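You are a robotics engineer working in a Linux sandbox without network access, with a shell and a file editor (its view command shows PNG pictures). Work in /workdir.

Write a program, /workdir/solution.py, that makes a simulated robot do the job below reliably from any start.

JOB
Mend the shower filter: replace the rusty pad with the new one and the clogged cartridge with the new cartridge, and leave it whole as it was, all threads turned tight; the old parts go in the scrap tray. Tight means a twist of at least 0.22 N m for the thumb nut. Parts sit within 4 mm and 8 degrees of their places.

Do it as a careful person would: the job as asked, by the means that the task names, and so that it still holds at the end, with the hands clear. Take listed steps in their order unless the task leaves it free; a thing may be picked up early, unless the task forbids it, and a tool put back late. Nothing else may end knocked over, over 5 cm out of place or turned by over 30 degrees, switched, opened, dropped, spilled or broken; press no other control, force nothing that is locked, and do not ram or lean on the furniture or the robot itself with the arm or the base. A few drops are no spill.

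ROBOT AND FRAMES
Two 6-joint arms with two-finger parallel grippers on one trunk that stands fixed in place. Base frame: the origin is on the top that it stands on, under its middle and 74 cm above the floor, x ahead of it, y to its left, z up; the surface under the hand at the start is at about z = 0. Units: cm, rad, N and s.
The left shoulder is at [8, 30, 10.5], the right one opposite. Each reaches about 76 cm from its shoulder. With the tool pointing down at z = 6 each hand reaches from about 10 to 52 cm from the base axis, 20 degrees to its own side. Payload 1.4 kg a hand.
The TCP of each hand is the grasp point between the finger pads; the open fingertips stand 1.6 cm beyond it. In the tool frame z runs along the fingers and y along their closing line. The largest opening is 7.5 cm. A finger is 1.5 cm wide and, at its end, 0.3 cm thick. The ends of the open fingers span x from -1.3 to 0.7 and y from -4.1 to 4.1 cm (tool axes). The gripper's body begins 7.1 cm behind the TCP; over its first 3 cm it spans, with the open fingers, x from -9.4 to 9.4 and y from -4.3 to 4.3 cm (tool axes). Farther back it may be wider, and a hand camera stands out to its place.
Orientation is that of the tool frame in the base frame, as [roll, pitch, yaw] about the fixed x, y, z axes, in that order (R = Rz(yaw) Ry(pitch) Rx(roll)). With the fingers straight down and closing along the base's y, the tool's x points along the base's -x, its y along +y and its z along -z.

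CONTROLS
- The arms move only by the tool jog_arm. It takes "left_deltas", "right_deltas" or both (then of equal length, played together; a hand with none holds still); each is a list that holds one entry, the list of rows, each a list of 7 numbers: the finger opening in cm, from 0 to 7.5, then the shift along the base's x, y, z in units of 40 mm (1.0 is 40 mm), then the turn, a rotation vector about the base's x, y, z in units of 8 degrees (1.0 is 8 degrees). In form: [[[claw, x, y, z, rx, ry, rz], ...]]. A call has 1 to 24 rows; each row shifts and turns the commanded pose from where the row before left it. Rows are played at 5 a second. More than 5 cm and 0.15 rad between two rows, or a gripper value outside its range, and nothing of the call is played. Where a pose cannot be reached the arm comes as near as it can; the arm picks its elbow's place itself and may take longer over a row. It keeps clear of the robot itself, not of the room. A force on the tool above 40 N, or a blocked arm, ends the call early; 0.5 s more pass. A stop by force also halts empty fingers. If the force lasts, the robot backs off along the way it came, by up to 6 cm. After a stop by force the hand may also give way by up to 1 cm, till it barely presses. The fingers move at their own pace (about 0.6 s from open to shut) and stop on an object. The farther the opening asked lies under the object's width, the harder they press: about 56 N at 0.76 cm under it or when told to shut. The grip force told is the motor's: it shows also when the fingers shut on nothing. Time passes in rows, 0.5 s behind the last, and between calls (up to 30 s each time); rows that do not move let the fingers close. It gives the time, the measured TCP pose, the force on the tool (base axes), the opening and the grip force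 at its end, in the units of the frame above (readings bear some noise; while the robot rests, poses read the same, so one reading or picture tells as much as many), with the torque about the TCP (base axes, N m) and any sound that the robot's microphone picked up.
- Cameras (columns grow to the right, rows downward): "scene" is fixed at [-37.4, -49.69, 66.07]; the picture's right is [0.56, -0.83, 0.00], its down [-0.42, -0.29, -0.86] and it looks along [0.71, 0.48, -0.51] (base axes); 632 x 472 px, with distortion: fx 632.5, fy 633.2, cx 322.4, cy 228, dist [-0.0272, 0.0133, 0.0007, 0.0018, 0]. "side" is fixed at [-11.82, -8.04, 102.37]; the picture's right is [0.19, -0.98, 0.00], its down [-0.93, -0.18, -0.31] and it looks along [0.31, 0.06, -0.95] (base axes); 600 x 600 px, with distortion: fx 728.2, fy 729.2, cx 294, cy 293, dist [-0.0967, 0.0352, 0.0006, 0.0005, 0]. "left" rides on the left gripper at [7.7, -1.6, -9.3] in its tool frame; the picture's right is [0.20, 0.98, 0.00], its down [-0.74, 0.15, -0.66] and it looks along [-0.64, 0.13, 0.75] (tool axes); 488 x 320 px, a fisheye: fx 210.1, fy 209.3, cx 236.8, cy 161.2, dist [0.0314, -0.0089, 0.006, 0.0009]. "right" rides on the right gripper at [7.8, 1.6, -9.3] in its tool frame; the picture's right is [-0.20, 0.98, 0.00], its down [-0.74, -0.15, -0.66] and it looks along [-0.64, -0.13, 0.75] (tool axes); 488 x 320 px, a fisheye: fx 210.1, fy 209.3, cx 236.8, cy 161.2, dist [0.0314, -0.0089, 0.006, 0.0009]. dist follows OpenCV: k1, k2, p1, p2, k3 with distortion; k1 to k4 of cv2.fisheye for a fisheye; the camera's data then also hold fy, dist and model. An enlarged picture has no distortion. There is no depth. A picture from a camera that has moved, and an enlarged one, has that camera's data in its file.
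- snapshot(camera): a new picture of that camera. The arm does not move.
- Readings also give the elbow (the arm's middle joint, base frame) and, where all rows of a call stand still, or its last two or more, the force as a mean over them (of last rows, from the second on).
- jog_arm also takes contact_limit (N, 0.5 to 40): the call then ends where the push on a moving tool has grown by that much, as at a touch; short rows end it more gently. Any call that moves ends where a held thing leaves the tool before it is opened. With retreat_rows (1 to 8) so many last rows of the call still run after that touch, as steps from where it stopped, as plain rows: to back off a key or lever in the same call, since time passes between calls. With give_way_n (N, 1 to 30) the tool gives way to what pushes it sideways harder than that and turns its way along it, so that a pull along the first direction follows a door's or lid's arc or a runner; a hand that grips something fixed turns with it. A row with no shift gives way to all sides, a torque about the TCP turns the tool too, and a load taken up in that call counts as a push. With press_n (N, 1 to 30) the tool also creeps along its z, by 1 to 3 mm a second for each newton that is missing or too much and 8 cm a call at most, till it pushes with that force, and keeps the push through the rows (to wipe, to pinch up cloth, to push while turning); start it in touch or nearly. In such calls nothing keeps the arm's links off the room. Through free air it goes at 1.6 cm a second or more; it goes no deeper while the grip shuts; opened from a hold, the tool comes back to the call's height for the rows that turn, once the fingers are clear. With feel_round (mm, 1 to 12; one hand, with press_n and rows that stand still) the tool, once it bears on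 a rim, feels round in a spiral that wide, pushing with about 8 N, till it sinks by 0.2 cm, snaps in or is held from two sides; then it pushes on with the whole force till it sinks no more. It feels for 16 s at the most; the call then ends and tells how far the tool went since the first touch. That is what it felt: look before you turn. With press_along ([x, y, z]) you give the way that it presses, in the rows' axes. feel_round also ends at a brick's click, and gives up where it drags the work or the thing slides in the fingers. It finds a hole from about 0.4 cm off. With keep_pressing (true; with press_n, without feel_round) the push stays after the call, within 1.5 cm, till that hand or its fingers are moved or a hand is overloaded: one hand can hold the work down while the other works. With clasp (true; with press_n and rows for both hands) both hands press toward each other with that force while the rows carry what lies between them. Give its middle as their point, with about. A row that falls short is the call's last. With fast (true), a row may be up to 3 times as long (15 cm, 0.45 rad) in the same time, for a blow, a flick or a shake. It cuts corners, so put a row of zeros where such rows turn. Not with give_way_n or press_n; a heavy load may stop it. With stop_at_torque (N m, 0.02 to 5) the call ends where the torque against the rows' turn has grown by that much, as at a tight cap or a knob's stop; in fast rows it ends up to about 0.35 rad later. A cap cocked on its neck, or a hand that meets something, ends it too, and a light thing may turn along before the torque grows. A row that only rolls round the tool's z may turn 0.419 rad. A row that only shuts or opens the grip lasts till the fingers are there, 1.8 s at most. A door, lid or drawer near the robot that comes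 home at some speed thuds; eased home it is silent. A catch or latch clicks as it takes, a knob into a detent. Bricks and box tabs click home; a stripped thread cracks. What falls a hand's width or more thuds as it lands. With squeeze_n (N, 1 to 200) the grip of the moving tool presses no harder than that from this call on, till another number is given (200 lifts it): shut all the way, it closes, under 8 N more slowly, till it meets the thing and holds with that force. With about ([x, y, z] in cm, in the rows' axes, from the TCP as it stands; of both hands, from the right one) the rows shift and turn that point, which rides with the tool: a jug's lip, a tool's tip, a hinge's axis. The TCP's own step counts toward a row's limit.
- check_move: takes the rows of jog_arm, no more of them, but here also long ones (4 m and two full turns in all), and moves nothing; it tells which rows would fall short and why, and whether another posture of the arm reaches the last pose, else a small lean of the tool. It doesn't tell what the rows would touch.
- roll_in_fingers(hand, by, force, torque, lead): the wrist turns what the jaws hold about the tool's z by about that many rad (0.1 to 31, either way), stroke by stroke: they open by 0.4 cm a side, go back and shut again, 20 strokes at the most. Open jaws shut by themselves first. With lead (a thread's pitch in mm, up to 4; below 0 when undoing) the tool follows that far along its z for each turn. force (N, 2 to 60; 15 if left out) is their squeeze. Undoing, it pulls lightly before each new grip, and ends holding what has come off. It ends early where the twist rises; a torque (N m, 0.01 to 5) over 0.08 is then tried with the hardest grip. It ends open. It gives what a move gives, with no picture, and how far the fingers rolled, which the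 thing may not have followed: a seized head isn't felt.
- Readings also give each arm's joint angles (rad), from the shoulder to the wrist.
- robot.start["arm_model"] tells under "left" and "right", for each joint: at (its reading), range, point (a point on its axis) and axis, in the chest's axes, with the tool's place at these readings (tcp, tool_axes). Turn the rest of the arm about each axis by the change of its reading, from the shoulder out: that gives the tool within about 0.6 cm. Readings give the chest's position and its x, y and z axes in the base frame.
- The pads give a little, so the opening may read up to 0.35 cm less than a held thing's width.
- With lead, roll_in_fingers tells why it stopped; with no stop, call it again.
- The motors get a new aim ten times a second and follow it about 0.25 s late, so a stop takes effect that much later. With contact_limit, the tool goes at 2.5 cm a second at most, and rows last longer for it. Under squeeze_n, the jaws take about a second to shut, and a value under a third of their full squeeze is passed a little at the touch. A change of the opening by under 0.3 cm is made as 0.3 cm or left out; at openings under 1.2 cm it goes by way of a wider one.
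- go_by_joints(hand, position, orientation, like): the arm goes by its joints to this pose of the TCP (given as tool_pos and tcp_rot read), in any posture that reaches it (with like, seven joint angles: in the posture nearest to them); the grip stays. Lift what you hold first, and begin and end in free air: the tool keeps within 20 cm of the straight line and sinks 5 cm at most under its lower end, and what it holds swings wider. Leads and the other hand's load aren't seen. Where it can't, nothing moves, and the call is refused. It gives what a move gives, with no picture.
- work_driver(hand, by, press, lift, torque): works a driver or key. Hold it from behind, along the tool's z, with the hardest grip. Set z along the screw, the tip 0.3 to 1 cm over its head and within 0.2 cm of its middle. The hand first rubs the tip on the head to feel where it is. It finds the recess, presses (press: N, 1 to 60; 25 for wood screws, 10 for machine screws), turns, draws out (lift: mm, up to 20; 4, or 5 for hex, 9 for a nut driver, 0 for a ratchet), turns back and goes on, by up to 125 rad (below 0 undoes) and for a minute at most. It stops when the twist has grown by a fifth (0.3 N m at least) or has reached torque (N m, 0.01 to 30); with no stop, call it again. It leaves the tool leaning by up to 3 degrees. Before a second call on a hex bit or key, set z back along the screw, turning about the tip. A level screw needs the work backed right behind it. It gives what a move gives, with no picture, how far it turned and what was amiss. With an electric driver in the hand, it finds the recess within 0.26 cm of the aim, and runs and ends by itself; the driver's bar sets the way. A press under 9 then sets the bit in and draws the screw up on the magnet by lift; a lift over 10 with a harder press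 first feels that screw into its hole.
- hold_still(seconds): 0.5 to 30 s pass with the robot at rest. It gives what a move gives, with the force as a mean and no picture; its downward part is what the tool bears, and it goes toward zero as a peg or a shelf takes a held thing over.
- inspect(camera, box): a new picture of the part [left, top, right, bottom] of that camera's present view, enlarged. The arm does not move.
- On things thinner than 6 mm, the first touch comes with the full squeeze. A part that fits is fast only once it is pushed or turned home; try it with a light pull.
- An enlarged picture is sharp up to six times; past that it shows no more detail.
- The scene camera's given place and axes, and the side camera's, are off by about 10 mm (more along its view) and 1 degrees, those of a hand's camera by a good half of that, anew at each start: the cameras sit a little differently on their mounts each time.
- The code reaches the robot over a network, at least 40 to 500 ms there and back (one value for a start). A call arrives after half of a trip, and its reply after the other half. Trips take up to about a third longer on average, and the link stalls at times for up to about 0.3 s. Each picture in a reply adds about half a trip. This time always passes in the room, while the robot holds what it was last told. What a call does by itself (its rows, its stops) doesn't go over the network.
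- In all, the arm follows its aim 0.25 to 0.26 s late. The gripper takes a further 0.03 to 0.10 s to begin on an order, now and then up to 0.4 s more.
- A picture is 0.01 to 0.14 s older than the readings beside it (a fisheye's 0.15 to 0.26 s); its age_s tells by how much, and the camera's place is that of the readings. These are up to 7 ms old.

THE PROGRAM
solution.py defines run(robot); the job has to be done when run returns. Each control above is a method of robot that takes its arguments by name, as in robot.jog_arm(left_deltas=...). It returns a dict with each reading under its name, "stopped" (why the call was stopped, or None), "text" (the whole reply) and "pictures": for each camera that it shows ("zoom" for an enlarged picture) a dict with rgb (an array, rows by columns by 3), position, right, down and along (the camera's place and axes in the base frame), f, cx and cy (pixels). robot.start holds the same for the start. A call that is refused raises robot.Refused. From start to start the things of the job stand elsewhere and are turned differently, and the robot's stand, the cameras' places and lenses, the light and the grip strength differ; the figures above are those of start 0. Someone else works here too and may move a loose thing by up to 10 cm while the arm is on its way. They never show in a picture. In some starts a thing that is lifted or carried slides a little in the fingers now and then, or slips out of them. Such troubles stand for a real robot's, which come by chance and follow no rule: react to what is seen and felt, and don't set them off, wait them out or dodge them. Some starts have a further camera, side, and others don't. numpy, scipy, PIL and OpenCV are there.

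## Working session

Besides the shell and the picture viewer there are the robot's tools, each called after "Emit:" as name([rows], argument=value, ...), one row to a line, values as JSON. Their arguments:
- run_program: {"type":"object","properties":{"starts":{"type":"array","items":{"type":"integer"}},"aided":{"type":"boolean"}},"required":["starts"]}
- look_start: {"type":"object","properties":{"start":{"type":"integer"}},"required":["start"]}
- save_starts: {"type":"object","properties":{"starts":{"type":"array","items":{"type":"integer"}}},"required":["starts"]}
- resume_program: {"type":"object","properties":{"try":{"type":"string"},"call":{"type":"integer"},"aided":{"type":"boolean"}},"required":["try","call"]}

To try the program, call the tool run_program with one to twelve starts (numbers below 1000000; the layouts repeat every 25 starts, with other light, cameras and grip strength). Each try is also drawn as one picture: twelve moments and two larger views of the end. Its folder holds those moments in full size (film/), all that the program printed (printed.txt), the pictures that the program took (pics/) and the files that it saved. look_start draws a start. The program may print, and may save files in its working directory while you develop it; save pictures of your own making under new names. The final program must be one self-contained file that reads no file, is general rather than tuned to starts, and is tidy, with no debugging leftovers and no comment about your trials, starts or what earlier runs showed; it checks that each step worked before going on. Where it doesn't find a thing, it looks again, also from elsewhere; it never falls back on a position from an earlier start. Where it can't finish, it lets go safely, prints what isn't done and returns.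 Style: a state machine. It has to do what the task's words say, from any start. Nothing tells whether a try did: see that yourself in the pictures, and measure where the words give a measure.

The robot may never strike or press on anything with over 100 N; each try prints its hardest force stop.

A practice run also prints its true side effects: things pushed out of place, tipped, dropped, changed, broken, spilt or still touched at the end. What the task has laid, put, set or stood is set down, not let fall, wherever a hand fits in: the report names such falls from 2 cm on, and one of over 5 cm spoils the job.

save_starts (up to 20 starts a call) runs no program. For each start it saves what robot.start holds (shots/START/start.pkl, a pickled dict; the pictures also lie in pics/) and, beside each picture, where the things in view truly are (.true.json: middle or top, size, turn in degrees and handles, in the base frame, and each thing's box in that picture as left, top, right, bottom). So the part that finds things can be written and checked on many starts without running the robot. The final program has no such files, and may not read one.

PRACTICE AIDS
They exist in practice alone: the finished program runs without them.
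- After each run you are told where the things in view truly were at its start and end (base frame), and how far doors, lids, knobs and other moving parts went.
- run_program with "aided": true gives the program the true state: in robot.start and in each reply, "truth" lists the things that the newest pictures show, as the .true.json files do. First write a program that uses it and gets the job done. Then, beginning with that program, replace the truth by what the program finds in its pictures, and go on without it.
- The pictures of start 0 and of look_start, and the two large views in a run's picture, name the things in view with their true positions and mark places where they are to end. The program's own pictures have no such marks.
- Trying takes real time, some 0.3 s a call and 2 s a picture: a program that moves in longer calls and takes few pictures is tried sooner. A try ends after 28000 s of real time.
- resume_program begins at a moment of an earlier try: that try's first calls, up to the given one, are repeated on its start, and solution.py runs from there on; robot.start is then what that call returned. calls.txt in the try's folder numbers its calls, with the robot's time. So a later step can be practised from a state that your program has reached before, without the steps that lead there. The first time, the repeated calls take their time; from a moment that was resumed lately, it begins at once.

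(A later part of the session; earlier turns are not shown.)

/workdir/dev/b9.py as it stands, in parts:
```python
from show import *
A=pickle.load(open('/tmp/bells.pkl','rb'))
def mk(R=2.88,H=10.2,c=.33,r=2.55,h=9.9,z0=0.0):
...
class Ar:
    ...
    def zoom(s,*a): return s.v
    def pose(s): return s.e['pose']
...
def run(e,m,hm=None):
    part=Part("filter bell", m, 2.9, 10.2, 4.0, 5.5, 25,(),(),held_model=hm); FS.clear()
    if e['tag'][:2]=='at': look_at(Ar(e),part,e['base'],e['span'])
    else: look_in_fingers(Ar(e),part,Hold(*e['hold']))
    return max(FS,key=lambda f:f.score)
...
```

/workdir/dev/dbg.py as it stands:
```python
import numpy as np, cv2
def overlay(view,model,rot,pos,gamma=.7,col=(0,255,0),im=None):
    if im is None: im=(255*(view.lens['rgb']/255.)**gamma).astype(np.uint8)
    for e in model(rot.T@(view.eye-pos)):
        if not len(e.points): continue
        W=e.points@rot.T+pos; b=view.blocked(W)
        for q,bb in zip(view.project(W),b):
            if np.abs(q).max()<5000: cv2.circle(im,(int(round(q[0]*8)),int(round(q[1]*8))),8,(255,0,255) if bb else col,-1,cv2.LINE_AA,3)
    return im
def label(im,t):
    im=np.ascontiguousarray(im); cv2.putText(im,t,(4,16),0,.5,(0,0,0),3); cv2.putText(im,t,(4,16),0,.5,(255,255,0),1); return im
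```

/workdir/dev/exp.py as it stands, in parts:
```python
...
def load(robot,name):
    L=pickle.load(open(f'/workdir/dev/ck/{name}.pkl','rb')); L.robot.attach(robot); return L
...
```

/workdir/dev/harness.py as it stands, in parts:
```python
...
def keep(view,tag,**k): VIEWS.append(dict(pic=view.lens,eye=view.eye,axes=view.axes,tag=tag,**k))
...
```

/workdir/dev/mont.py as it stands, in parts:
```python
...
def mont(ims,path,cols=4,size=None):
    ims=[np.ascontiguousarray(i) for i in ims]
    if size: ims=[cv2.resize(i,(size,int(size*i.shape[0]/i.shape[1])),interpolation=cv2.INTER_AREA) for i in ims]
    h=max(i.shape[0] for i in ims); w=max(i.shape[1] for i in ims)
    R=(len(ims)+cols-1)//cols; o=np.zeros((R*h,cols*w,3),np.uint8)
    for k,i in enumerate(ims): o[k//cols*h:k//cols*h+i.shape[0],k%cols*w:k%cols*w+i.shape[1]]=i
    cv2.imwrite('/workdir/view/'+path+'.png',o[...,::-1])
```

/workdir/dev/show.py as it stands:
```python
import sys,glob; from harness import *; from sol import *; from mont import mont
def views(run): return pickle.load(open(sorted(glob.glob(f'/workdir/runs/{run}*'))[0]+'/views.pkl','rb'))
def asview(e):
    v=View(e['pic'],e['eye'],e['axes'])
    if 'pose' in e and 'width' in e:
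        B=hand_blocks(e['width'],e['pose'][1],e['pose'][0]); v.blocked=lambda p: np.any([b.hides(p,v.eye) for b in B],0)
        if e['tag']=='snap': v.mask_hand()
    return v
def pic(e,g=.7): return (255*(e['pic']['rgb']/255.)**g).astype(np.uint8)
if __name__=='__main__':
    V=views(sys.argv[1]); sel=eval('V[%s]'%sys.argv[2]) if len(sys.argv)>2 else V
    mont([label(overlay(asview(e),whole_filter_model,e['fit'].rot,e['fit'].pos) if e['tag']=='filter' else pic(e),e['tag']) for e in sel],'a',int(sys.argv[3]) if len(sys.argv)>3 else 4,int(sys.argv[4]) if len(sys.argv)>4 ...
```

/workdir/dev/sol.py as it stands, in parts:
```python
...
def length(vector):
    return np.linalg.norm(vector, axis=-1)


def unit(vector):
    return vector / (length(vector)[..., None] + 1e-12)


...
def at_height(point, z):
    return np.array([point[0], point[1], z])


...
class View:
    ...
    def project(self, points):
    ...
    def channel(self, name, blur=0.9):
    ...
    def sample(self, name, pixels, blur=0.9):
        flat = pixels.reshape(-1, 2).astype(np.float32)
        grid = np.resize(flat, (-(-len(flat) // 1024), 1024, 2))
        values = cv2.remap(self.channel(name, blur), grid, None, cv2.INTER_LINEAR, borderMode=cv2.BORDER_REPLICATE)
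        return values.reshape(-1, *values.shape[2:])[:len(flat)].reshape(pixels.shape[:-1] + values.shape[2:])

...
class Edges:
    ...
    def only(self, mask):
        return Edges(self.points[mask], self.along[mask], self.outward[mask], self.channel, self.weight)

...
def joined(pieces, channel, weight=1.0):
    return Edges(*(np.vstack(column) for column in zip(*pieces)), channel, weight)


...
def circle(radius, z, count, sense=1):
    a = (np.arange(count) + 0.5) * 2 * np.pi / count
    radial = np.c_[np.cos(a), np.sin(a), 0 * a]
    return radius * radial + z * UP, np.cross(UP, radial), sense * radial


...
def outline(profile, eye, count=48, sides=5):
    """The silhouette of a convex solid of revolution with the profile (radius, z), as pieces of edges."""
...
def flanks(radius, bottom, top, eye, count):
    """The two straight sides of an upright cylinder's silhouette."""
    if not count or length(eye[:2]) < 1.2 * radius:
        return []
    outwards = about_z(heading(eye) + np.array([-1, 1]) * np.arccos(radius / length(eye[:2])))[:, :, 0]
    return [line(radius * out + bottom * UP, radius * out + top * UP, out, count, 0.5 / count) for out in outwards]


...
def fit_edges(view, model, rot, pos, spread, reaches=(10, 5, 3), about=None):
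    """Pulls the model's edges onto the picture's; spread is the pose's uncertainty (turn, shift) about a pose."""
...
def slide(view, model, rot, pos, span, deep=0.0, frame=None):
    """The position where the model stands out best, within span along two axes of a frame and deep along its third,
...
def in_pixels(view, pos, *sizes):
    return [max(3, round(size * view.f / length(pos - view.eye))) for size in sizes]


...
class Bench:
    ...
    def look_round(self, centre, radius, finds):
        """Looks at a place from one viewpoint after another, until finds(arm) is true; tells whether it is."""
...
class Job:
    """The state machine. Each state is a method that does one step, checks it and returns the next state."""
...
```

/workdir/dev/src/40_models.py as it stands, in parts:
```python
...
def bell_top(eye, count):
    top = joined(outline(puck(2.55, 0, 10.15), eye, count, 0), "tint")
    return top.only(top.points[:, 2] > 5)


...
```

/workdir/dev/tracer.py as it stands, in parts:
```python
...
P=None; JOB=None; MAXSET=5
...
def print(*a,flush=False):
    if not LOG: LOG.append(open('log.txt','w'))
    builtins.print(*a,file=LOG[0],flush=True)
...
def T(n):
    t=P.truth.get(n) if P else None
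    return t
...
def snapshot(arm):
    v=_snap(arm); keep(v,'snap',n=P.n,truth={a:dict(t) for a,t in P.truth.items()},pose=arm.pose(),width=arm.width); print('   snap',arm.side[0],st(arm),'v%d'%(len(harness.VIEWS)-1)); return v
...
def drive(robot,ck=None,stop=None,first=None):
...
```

View /workdir/view/a.png

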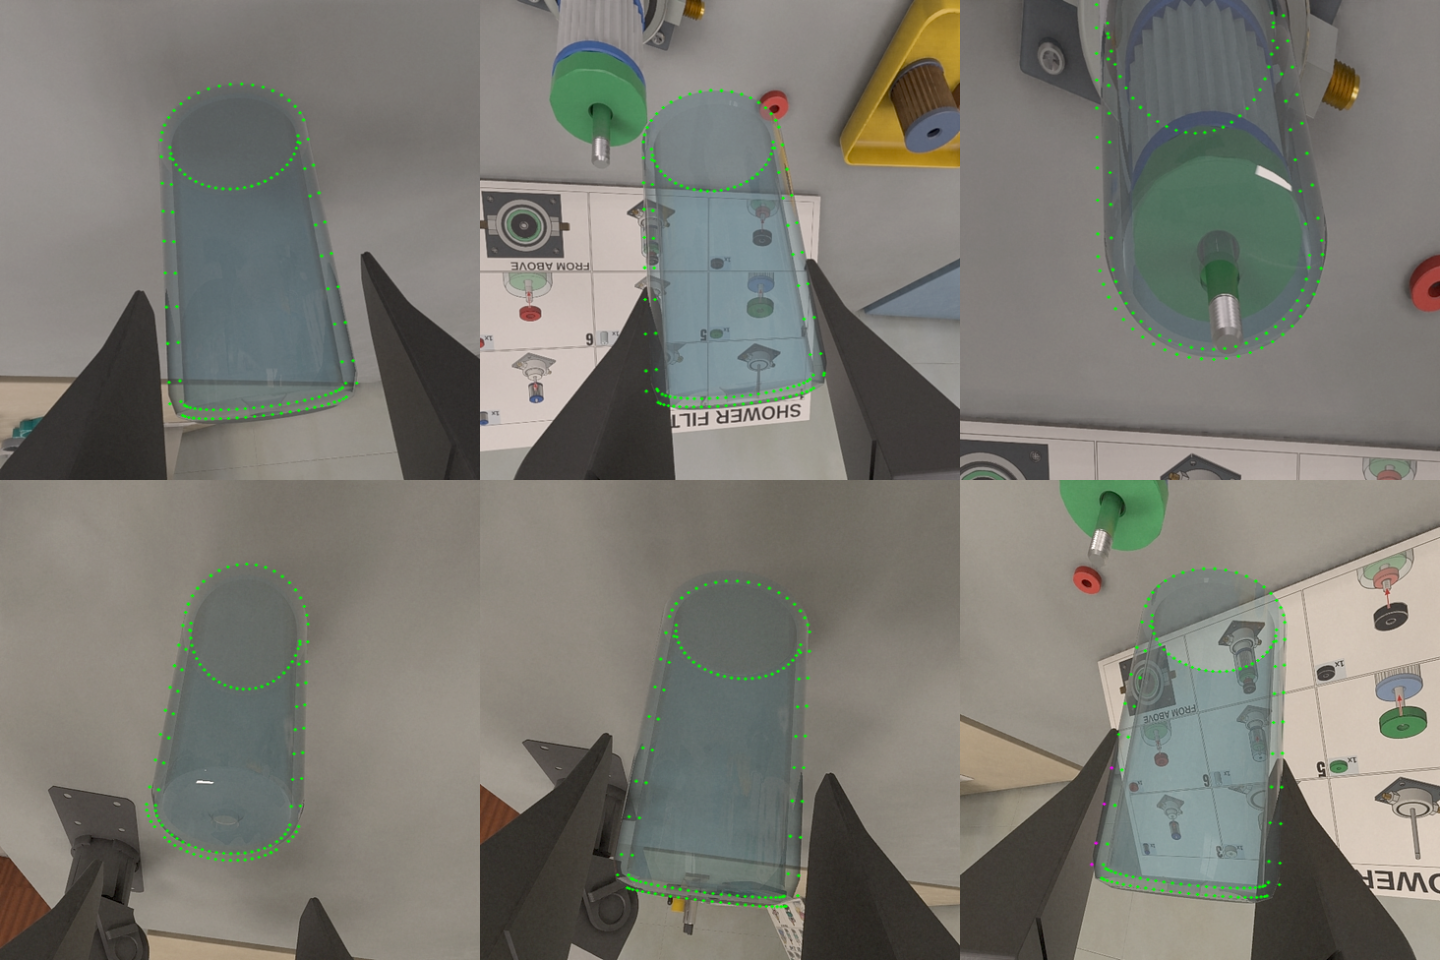

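```bash
cd /workdir/dev && cat > b10.py <<'EOF'
from b9 import *
def g(run,i): return [e for e in A if e['run']==run and e['i']==i][0]
rs=np.arange(2.1,3.25,0.075)
np.set_printoptions(precision=0,linewidth=200)
print('r      ',' '.join('%4.2f'%r for r in rs))
def pr(t,v): print('%-7s'%t,' '.join('%4.0f'%x for x in v-v[-1]))
for key in (('030_start1',86),('030_start1',85),('030_start4',88),('030_start1',44),('030_start4',93)):
    e=g(*key); f=run(e,bell_model,held_bell_model); v=asview(e); eye=f.rot.T@(v.eye-f.pos); print(key,e['tag'],'eye',eye)
    def samp(P,ch): return v.sample(ch,v.project(P@f.rot.T+f.pos)).mean()
    for ch in('tint','dark'):
        pr('near '+ch[0],np.array([samp(rim(r,0,eye,48,True)[0][5:-5],ch) for r in rs]))
        pr('far '+ch[0],np.array([samp(rim(r,0,eye,48,False)[0][5:-5],ch) for r in rs]))
        for k in (0,1): pr('side '+ch[0],np.array([samp(flanks(r,2,4.5,eye,12)[k][0],ch) for r in rs]))
EOF
python3 b10.py
```

```text
r       2.10 2.18 2.25 2.33 2.40 2.48 2.55 2.63 2.70 2.78 2.85 2.93 3.00 3.08 3.15 3.23
('030_start1', 86) at filter bell eye [-7. 10. 12.]
near t    17   17   17   17   18   18   15   11   10   10    9    4    0   -0   -0    0
far t     -9   -9   -9   -9   -9   -8   -6   -4   -4   -3   -2   -1   -0   -0   -0    0
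side t    29   27   24   21   19   18   17   16   13    9    5    2    0    0    0    0
side t    28   27   24   22   19   18   17   16   13    9    5    1   -0   -0   -0    0
near d    19   19   19   18   16   14   14   13   13   12   10    5    2    1    0    0
far d      2    2    1    1    1    0    1    1    2    1    2    2    2    1    1    0
side d    23   22   24   27   28   20   16   17   19   18   11    3    1    0    0    0
side d    29   30   33   35   35   23   20   23   25   25   18    5    1    1    1    0
('030_start1', 85) at filter bell eye [-8. 10. 18.]
near t    16   17   16   16   17   17   14   10    9    9    8    4    0    0    0    0
far t     -8   -9   -9   -9   -8   -7   -5   -4   -3   -3   -2   -1   -0   -0   -0    0
side t    23   21   19   18   17   15   13   12   10    7    4    2    0    0    0    0
side t    24   22   20   18   17   16   14   13   11    8    4    2    0   -0   -0    0
near d    26   26   26   26   24   21   19   18   17   16   15    8    3    1    0    0
far d     -0   -1   -1   -1   -1    0    2    1    1    1    1    1    2    1    0    0
side d    20   21   21   21   22   19   15   15   15   12    6    0    0    0    0    0
side d    37   38   39   39   38   31   29   30   31   28   21    8    2    1    1    0
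('030_start4', 88) at filter bell eye [ 7. 20. 24.]
near t    20   20   20   20   20   19   15   12   11   10    9    4    1   -0   -0    0
far t    -13  -13  -13  -13  -13  -11   -9   -7   -6   -6   -5   -2   -1   -0   -0    0
side t    28   26   24   21   19   18   17   15   12    8    5    2    0   -0   -0    0
side t    29   27   24   21   20   18   17   15   13    9    5    2   -0   -0    0    0
near d    19   19   19   19   17   16   15   13   12   12   11    5    1    1    0    0
far d     -2   -2   -2   -2   -3   -1    1    1   -0   -1   -0    1    1    1    0    0
side d    33   36   38   39   38   28   24   25   27   25   18    5   -1   -0    0    0
side d    41   44   46   47   46   33   31   34   35   35   27    5    0    0    0    0
('030_start1', 44) in filter bell eye [-13.   2.  12.]
near t    21   21   21   21   22   22   22   22   22   21   19   10    2   -0   -0    0
far t     -2   -2   -2   -2   -1    2    5    7    7    6    4    4    3    2    1    0
side t    36   38   37   32   23   20   19   17   15   11    6    2    0   -0   -0    0
side t    30   29   27   24   21   19   18   17   15   11    7    3    1    0    0    0
near d    17   17   17   18   16   15   14   14   15   15   15    7    0    0    0    0
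far d     -9   -9  -10  -10   -9   -5    0    2    2    2    1    1    2    1    0    0
side d    34   36   40   44   44   28   23   26   30   32   26    8   -0   -0   -0    0
side d    28   28   31   34   35   24   18   21   23   24   19    7    1    0    0    0
('030_start4', 93) in filter bell eye [-12.  -1.  11.]
near t    20   20   20   20   21   21   20   20   20   20   18   10    2    1    0    0
far t     -1   -1   -1   -1    0    2    5    7    7    6    5    4    3    2    1    0
side t    29   27   24   20   18   18   18   16   12   10    6    2   -0    0   -0    0
side t    26   26   25   23   21   20   18   16   12    9    6    2   -0   -0    0    0
near d    11   11   11   11    9    7    7    7    7    7    7    3   -0   -0   -0    0
far d     -3   -3   -3   -3   -3   -1    1    1    1    2    1    1    1    2    0    0
side d    31   30   32   34   37   26   21   23   22   26   23    6    1    0    0    0
side d    13   13   15   17   19   16   13   12   10    7   -3   -1    2    1    0    0
```

```bash
cd /workdir/dev && cat > b11.py <<'EOF'
from b9 import *
def mouth(eye,count):
    points,along,outward=circle(2.52,0,count,-1)
    return joined([(points,along,outward)],"tint").only((((eye-points)*outward).sum(1)<0)==(eye[2]<0))
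def m1(eye,count=48):
    return [joined(outline([(2.92,0),(2.85,9.85),(2.55,10.18)],eye,count,0),"tint"),joined(flanks(2.88,1,9,eye,count//4),"dark"),mouth(eye,count)]
def m2(eye,count=48):
    return [joined(outline([(2.92,0),(2.85,9.85),(2.55,10.18)],eye,count,0)+flanks(2.8,1,9,eye,count//8),"tint"),joined(flanks(2.88,1,9,eye,count//4),"dark"),mouth(eye,count)]
def m3(eye,count=48):
    return [joined([rim(2.92, 0, eye, count, True)],"tint"), joined(flanks(2.88, 1, 9, eye, count // 4), "dark"), bell_top(eye, count),mouth(eye,count)]
def look2(e,model,multi):
    view=asview(e); base,span=e['base'],e['span']
    start = slide(view, model, np.eye(3), base, span, frame=np.eye(3)); fits=[]
    toward=unit(at_height(view.eye-start,0))
    for k in ((0,.4,-.4) if multi else (0,)):
        fits.append(fit_edges(view, model, np.eye(3), start+k*toward, [0.015, 0.015, 0.001, span, span, 0.3], in_pixels(view, start, 0.3, 0.16, 0.09), (np.eye(3), base)))
    return max(fits,key=lambda f:f.score)
if __name__=='__main__':
  R=[]
  for e in A:
    if e['run']=='030_start13' or e['tag'][:2]!='at': continue
    c=np.array(e['truth']['filter bell']['centre']); out=[]
    if length(e['base'][:2]-c[:2])>3: continue
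    row=[]
    for m,mu in((bell_model,0),(bell_model,1),(m1,1),(m2,1),(m3,1)):
        f=look2(e,m,mu); out.append('%.2f %s'%(f.score,f.pos+5.1*f.rot[:,2]-c)); row.append(f.score)
    R.append((e['span'],*row))
    if e['run'] in('030_start4','030_start7'): print(e['run'][4:],e['i'],e['span'],' | '.join(out))
  R=np.array(R)
  for s in np.unique(R[:,0]): X=R[R[:,0]==s,1:]; print(s,len(X),'mean',X.mean(0),'min',X.min(0))
EOF
python3 b11.py
```

```text
start4 51 1.0 0.75 [-0.63 -0.76  0.6 ] | 0.75 [-0.63 -0.76  0.6 ] | 0.73 [-0.63 -0.78  0.52] | 0.64 [-0.63 -0.78  0.52] | 0.66 [-0.63 -0.76  0.59]
start4 85 2.5 0.75 [-0.57 -0.65  0.39] | 0.75 [-0.57 -0.65  0.39] | 0.70 [-0.57 -0.69  0.29] | 0.65 [-0.57 -0.67  0.3 ] | 0.65 [-0.57 -0.67  0.38]
start4 86 0.7 0.67 [-0.57 -1.07  0.34] | 0.68 [-0.57 -1.07  0.34] | 0.80 [-0.6  -0.89  0.54] | 0.75 [-0.6  -0.89  0.54] | 0.57 [-0.57 -1.04  0.33]
start4 88 1.2 0.90 [-0.69 -0.4   0.1 ] | 0.90 [-0.69 -0.4   0.1 ] | 0.80 [-0.71 -0.44  0.01] | 0.73 [-0.7  -0.43  0.01] | 0.76 [-0.69 -0.4   0.1 ]
start4 89 2.5 0.78 [-0.38 -0.93 -0.07] | 0.78 [-0.38 -0.93 -0.07] | 0.76 [-0.45 -0.72  0.36] | 0.72 [-0.46 -0.71  0.37] | 0.74 [-0.47 -0.71  0.43]
start4 90 0.7 0.74 [-0.43 -1.24  0.06] | 0.74 [-0.43 -1.24  0.06] | 0.63 [-0.33 -1.71 -0.  ] | 0.57 [-0.34 -1.71 -0.  ] | 0.62 [-0.34 -1.68  0.04]
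start4 94 1.0 0.30 [-0.83  0.44  0.73] | 0.61 [-0.44 -0.22  0.3 ] | 0.70 [-0.43 -0.25  0.22] | 0.64 [-0.43 -0.25  0.22] | 0.58 [-0.44 -0.24  0.29]
start4 96 1.2 0.80 [-0.22 -1.04 -0.03] | 0.80 [-0.22 -1.04 -0.03] | 0.54 [-0.35 -0.67  0.43] | 0.47 [-0.35 -0.68  0.03] | 0.55 [-0.22 -1.03 -0.03]
start4 97 2.5 0.74 [-0.48 -0.43 -0.19] | 0.74 [-0.48 -0.43 -0.19] | 0.69 [-0.51 -0.33  0.18] | 0.67 [-0.51 -0.33  0.18] | 0.60 [-0.49 -0.39 -0.15]
start4 98 0.7 0.36 [-0.41 -0.58 -0.11] | 0.71 [-0.34 -0.82  0.08] | 0.59 [ 0.1  -1.08  0.04] | 0.56 [ 0.1  -1.08  0.03] | 0.57 [ 0.09 -1.06  0.08]
start7 43 1.0 0.80 [-0.18 -0.61 -0.48] | 0.82 [-0.18 -0.61 -0.48] | 0.65 [-0.24 -0.6  -0.1 ] | 0.61 [-0.24 -0.6  -0.1 ] | 0.63 [-0.19 -0.61 -0.47]
start7 79 1.2 0.68 [-0.43 -0.38 -0.1 ] | 0.68 [-0.43 -0.38 -0.1 ] | 0.62 [-0.38 -0.45 -0.29] | 0.56 [-0.16 -0.67 -0.46] | 0.63 [-0.32 -0.5  -0.71]
start7 80 2.5 0.73 [-0.29  0.17 -0.14] | 0.73 [-0.29  0.17 -0.14] | 0.55 [-0.31  0.13 -0.17] | 0.51 [-0.32  0.13 -0.17] | 0.55 [-0.33  0.13 -0.1 ]
start7 81 0.7 0.58 [ 0.22  0.71 -0.03] | 0.60 [-0.16  0.24  0.  ] | 0.55 [ 0.14  0.61 -0.05] | 0.51 [ 0.14  0.63 -0.05] | 0.53 [ 0.12  0.59 -0.01]
start7 85 1.0 0.71 [-1.    0.08 -0.12] | 0.71 [-1.    0.08 -0.12] | 0.66 [-0.99  0.05 -0.21] | 0.56 [-0.99  0.05 -0.21] | 0.58 [-0.99  0.06 -0.14]
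start7 86 2.5 0.76 [-0.96  0.03 -0.04] | 0.76 [-0.96  0.03 -0.04] | 0.71 [-0.94 -0.   -0.14] | 0.63 [-0.95  0.   -0.13] | 0.64 [-0.95  0.02 -0.06]
start7 87 0.7 0.80 [-0.95  0.14  0.07] | 0.80 [-0.95  0.14  0.07] | 0.68 [-0.93  0.12  0.02] | 0.65 [-0.94  0.12  0.02] | 0.67 [-0.95  0.13  0.06]
start7 89 0.5 0.61 [-0.88 -0.03  0.13] | 0.61 [-0.88 -0.03  0.13] | 0.48 [-0.8  -0.01 -0.06] | 0.44 [-0.8  -0.02 -0.06] | 0.43 [-0.79 -0.01  0.07]
0.5 14 mean [0.66 0.67 0.49 0.43 0.49] min [0.52 0.52 0.44 0.39 0.42]
0.7 18 mean [0.76 0.78 0.69 0.65 0.67] min [0.36 0.6  0.55 0.51 0.53]
1.0 17 mean [0.7  0.74 0.68 0.63 0.61] min [0.3  0.61 0.6  0.55 0.53]
1.2 6 mean [0.8  0.8  0.71 0.66 0.69] min [0.68 0.68 0.54 0.47 0.55]
2.5 18 mean [0.79 0.79 0.71 0.66 0.65] min [0.64 0.64 0.55 0.51 0.55]
```

```bash
cd /workdir/dev && cat > b12.py <<'EOF'
from show import *
A=pickle.load(open('/tmp/bells.pkl','rb'))
def g(run,i): return [e for e in A if e['run']==run and e['i']==i][0]
sel=[g('030_start13',52),g('030_start13',65),g('030_start13',84),g('030_start4',90)]
ims=[]
def stretch(e):
    x=e['pic']['rgb'].astype(float); m=np.median(x,(0,1)); return np.clip(128+(x-m)*3,0,255).astype(np.uint8)
for e in sel: ims.append(label(stretch(e),e['run'][4:]+' %d'%e['i']))
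for e in sel:
    v=asview(e); t=v.channel('tint',1.5); m=np.median(t); ims.append(np.repeat(np.clip(60+(t-m)*4,0,255).astype(np.uint8)[...,None],3,2))
mont(ims,'a',4,380)
print(sel[0]['truth']['filter bell'])
EOF
python3 b12.py
```

```text
{'name': 'filter bell', 'centre': [24.2, -27.0, 2.9], 'size': [5.8, 5.8, 10.2], 'yaw': -2.0, 'tilt': 90, 'foot_top_z': [-1.1, 6.9]}
```

View /workdir/view/a.png

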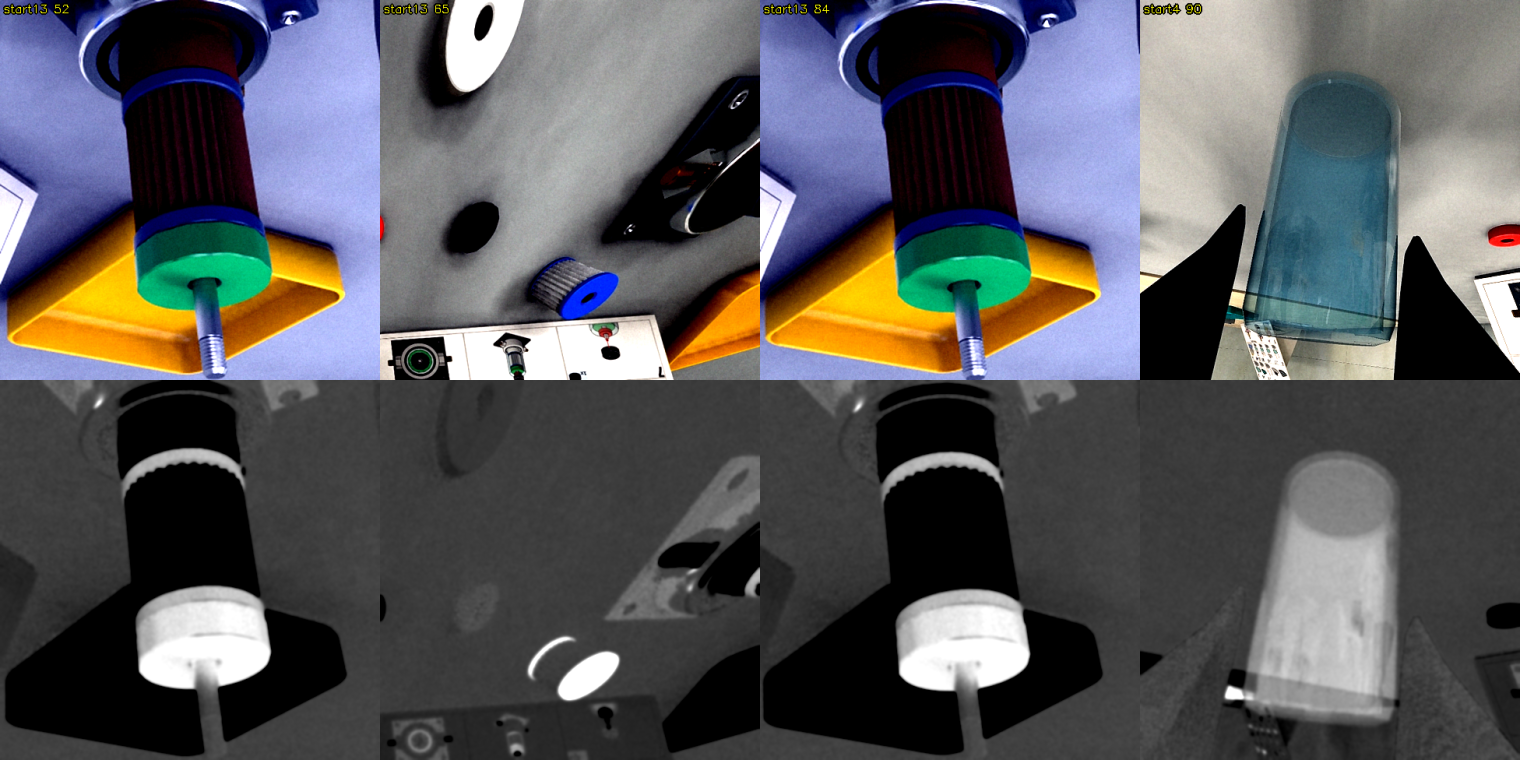

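```bash
cd /workdir/dev && cat > p1.py <<'EOF'
from show import *
import re
for d in sorted(glob.glob('../runs/030*')):
    C=pickle.load(open(d+'/calls.pkl','rb')); out=[]
    for k,(n,name,a,r) in enumerate(C):
        if name=='jog_arm' and a.get('squeeze_n')==5:
            s='left' if 'left_deltas' in a else 'right'
            nxt=[x[3] for x in C[k:k+12] if x[1]=='jog_arm' and s+'_deltas' in x[2]][:8]
            out.append('%.2f/%.1f>%.2f/%.1f'%(nxt[0][s+'_width'],nxt[0][s+'_gripper_force'],nxt[-1][s+'_width'],nxt[-1][s+'_gripper_force']))
    print(d[8:],' '.join(out[:6]))
    for n,name,a,r in C:
        if r.get('stopped') and 'twist' not in r['stopped'] and 'torque' not in r['stopped']: print('    ',n,r['stopped'][:150])
EOF
python3 p1.py
cat > n1.py <<'EOF'
from show import *
V=views('030_start15'); S=[(i,e) for i,e in enumerate(V) if 'thumb nut' in e['tag']]
print([(i,e['tag'][:2],e['truth']['thumb nut']['tilt']) for i,e in S])
def st(e): return (255*(e['pic']['rgb']/255.)**.45).astype(np.uint8)
sel=[x for x in S if x[1]['truth']['thumb nut']['tilt']>90][:5]
W=views('030_start14'); sel+=[(i,e) for i,e in enumerate(W) if 'at thumb nut' in e['tag']][:3]
mont([label(st(e),'%d %s'%(i,e['tag'][:2])) for i,e in sel],'a',4,360)
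EOF
python3 n1.py
```

```text
030_start1 3.63/10.1>3.45/6.8 3.60/9.5>3.51/5.8 3.75/10.0>3.27/6.6 3.57/4.8>3.45/4.2
030_start11 3.57/8.1>3.52/5.7 3.83/4.5>3.81/3.5 3.60/6.3>3.16/6.4 3.59/7.9>3.49/2.9
030_start13 
     255 stopped in row 24 (right hand): the held thing left the tool; the commanded pose is now the measured one
030_start14 3.78/8.3>3.70/4.5 3.97/3.1>3.67/5.5 3.67/7.6>3.59/3.3
030_start15 3.74/8.5>3.64/4.5 3.84/12.4>3.71/4.5 3.67/7.8>3.28/5.7 3.59/4.2>3.55/3.2 3.57/2.7>3.20/7.2 3.55/5.5>3.52/3.1
     192 stopped in row 11 (right hand): the held thing left the tool; the commanded pose is now the measured one
     206 stopped in row 3 (right hand): the held thing left the tool; the commanded pose is now the measured one
030_start17 3.80/4.3>3.47/6.0 3.68/12.5>3.54/6.0 3.70/2.9>3.70/3.2 3.61/6.9>3.54/4.7
030_start18 3.74/4.8>3.74/3.4 3.67/5.7>3.64/4.4 3.74/6.4>3.60/4.0
030_start2 3.80/3.1>3.50/5.7 3.99/4.1>3.65/4.1 3.61/4.2>3.57/3.0
030_start4 3.71/5.1>3.67/5.3 3.85/7.0>3.78/3.7 3.60/5.0>3.56/4.2
     485 stopped in row 7 (left hand): the held thing left the tool; the commanded pose is now the measured one
     832 stopped in row 14 (left hand): the held thing left the tool; the commanded pose is now the measured one
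030_start5 3.71/6.7>3.68/4.3 3.74/8.1>3.68/5.6 3.78/4.4>3.39/6.8 3.84/10.8>3.65/3.7
030_start7 3.67/5.3>3.64/4.3 3.67/4.0>3.67/4.2 3.95/2.6>3.61/3.8
030_start8 3.80/3.7>3.80/3.8 3.80/11.0>3.65/5.1 3.60/8.4>5.97/0.0 3.86/2.2>3.54/4.2
     362 stopped in row 11 (left hand): the held thing left the tool; the commanded pose is now the measured one
[(35, 'at', 180), (100, 'at', 180), (101, 'at', 180), (102, 'in', 179)]
```

View /workdir/view/a.png

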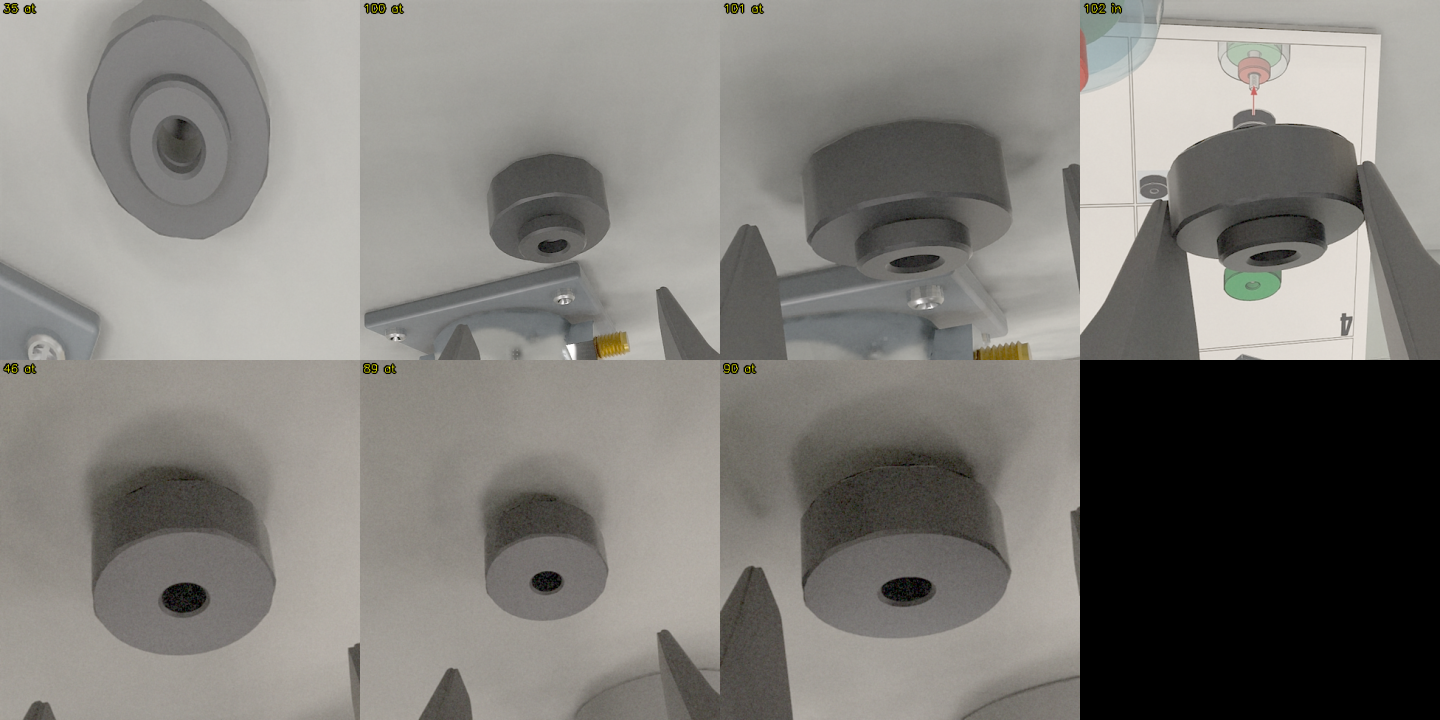

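```bash
cd /workdir/dev && ls ../runs/030_start13/ck_025* ../runs/030_start4/ck_083* ../runs/030_start15/ck_019* ../runs/030_start15/ck_02[01]*; grep -n "site" ../runs/030_start13/log.txt | head -2; cat > ../solution.py <<'EOF'
import sys; sys.path.insert(0,'/workdir/dev')
import tracer, sol, numpy as np
from harness import keep
def pics(job):
    b=job.bench; c=tracer.P.T('filter bell')+[0,0,0]
    def finds(arm):
        arm.snapshot(); v=arm.zoom(c,8.5); keep(v,'lying',truth=dict(tracer.P.truth),pose=arm.pose(),width=arm.width); return False
    b.look_round(c,9,finds); b.look_round(c,7,finds)
    return None
sol.Job.pics=pics
def run(robot): tracer.drive(robot,ck='/workdir/runs/030_start13/ck_0256_find.pkl',first='pics')
EOF
```

```text
../runs/030_start13/ck_0250_lift.pkl
../runs/030_start13/ck_0254_set_down.pkl
../runs/030_start13/ck_0255_recover.pkl
../runs/030_start13/ck_0256_choose.pkl
../runs/030_start13/ck_0256_find.pkl
../runs/030_start15/ck_0190_lift.pkl
../runs/030_start15/ck_0191_set_down.pkl
../runs/030_start15/ck_0192_recover.pkl
../runs/030_start15/ck_0193_choose.pkl
../runs/030_start15/ck_0193_find.pkl
../runs/030_start15/ck_0196_choose.pkl
../runs/030_start15/ck_0196_take.pkl
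../runs/030_start15/ck_0202_lift.pkl
../runs/030_start15/ck_0203_set_down.pkl
../runs/030_start15/ck_0206_recover.pkl
../runs/030_start15/ck_0208_choose.pkl
../runs/030_start15/ck_0208_find.pkl
../runs/030_start15/ck_0211_choose.pkl
../runs/030_start15/ck_0211_take.pkl
../runs/030_start4/ck_0830_lift.pkl
../runs/030_start4/ck_0831_thread.pkl
../runs/030_start4/ck_0832_recover.pkl
../runs/030_start4/ck_0833_choose.pkl
../runs/030_start4/ck_0833_find.pkl
14:   site [18.99 10.03 -0.  ]  | true [18.5 10.   9.1] tilt 0
```

Emit:
resume_program(try="030_start13", call=256, aided=true)

```text
start 13: the program ran to its end; ended at 538 s after 39 calls; force stops 0; side effects: none; picture: runs/031_start13/film.png
truly, at the start (base frame, cm): new pad middle [12.4, -15.5, 1.0], turned 80.0 degrees; new cartridge middle [26.6, 2.2, 3.0], turned 63.0 degrees; spreader disc middle [18.5, 10.0, 12.6], turned -90.0 degrees; filter bell middle [18.5, 10.0, 9.1], turned -90.0 degrees; sealing ring middle [18.5, 10.0, 14.6], turned -90.0 degrees; thumb nut middle [18.5, 10.0, 16.0], turned -90.0 degrees; rusty pad middle [18.5, 10.0, 5.0], turned -90.0 degrees; clogged cartridge middle [18.5, 10.0, 9.0], turned -90.0 degrees; scrap tray top [30.7, 35.2, 0.4], turned -63.0 degrees; scrap tray middle [30.7, 35.2, 1.5], turned -63.0 degrees; leaflet middle [41.5, 0.3, 13.3], turned -88.0 degrees
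truly, at the end (base frame, cm): new pad middle [12.4, -15.5, 1.0], turned 80.0 degrees; new cartridge middle [26.6, 2.2, 3.0], turned 63.0 degrees; spreader disc middle [18.4, 9.9, 12.6], turned -90.0 degrees; filter bell middle [24.2, -27.0, 2.9], turned -2.0 degrees; sealing ring middle [21.6, -21.1, 0.5], turned -120.0 degrees; thumb nut middle [21.6, -10.5, 0.9], turned -21.0 degrees; rusty pad middle [18.5, 10.0, 5.0], turned -90.0 degrees; clogged cartridge middle [18.4, 9.9, 9.0], turned -90.0 degrees; scrap tray top [30.7, 35.2, 0.4], turned -63.0 degrees; leaflet middle [41.7, 0.8, 13.3], turned -88.0 degrees
end: calls 295 t 537.6 real 52 cpu 1 setbacks 1
```

```bash
cd /workdir/dev && cat > b13.py <<'EOF'
from show import *
V=[e for e in views('031_start13') if e['tag']=='lying']; print(len(V))
def stretch(e):
    x=e['pic']['rgb'].astype(float); m=np.median(x,(0,1)); return np.clip(128+(x-m)*2.5,0,255).astype(np.uint8)
ims=[]
for e in V[:8]: ims.append(stretch(e))
for e in V[:8]:
    v=asview(e); t=v.channel('tint',1.5); m=np.median(t); ims.append(np.repeat(np.clip(60+(t-m)*4,0,255).astype(np.uint8)[...,None],3,2))
mont(ims[:4]+ims[8:12]+ims[4:8]+ims[12:],'a',4,350)
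EOF
python3 b13.py
```

```text
12
```

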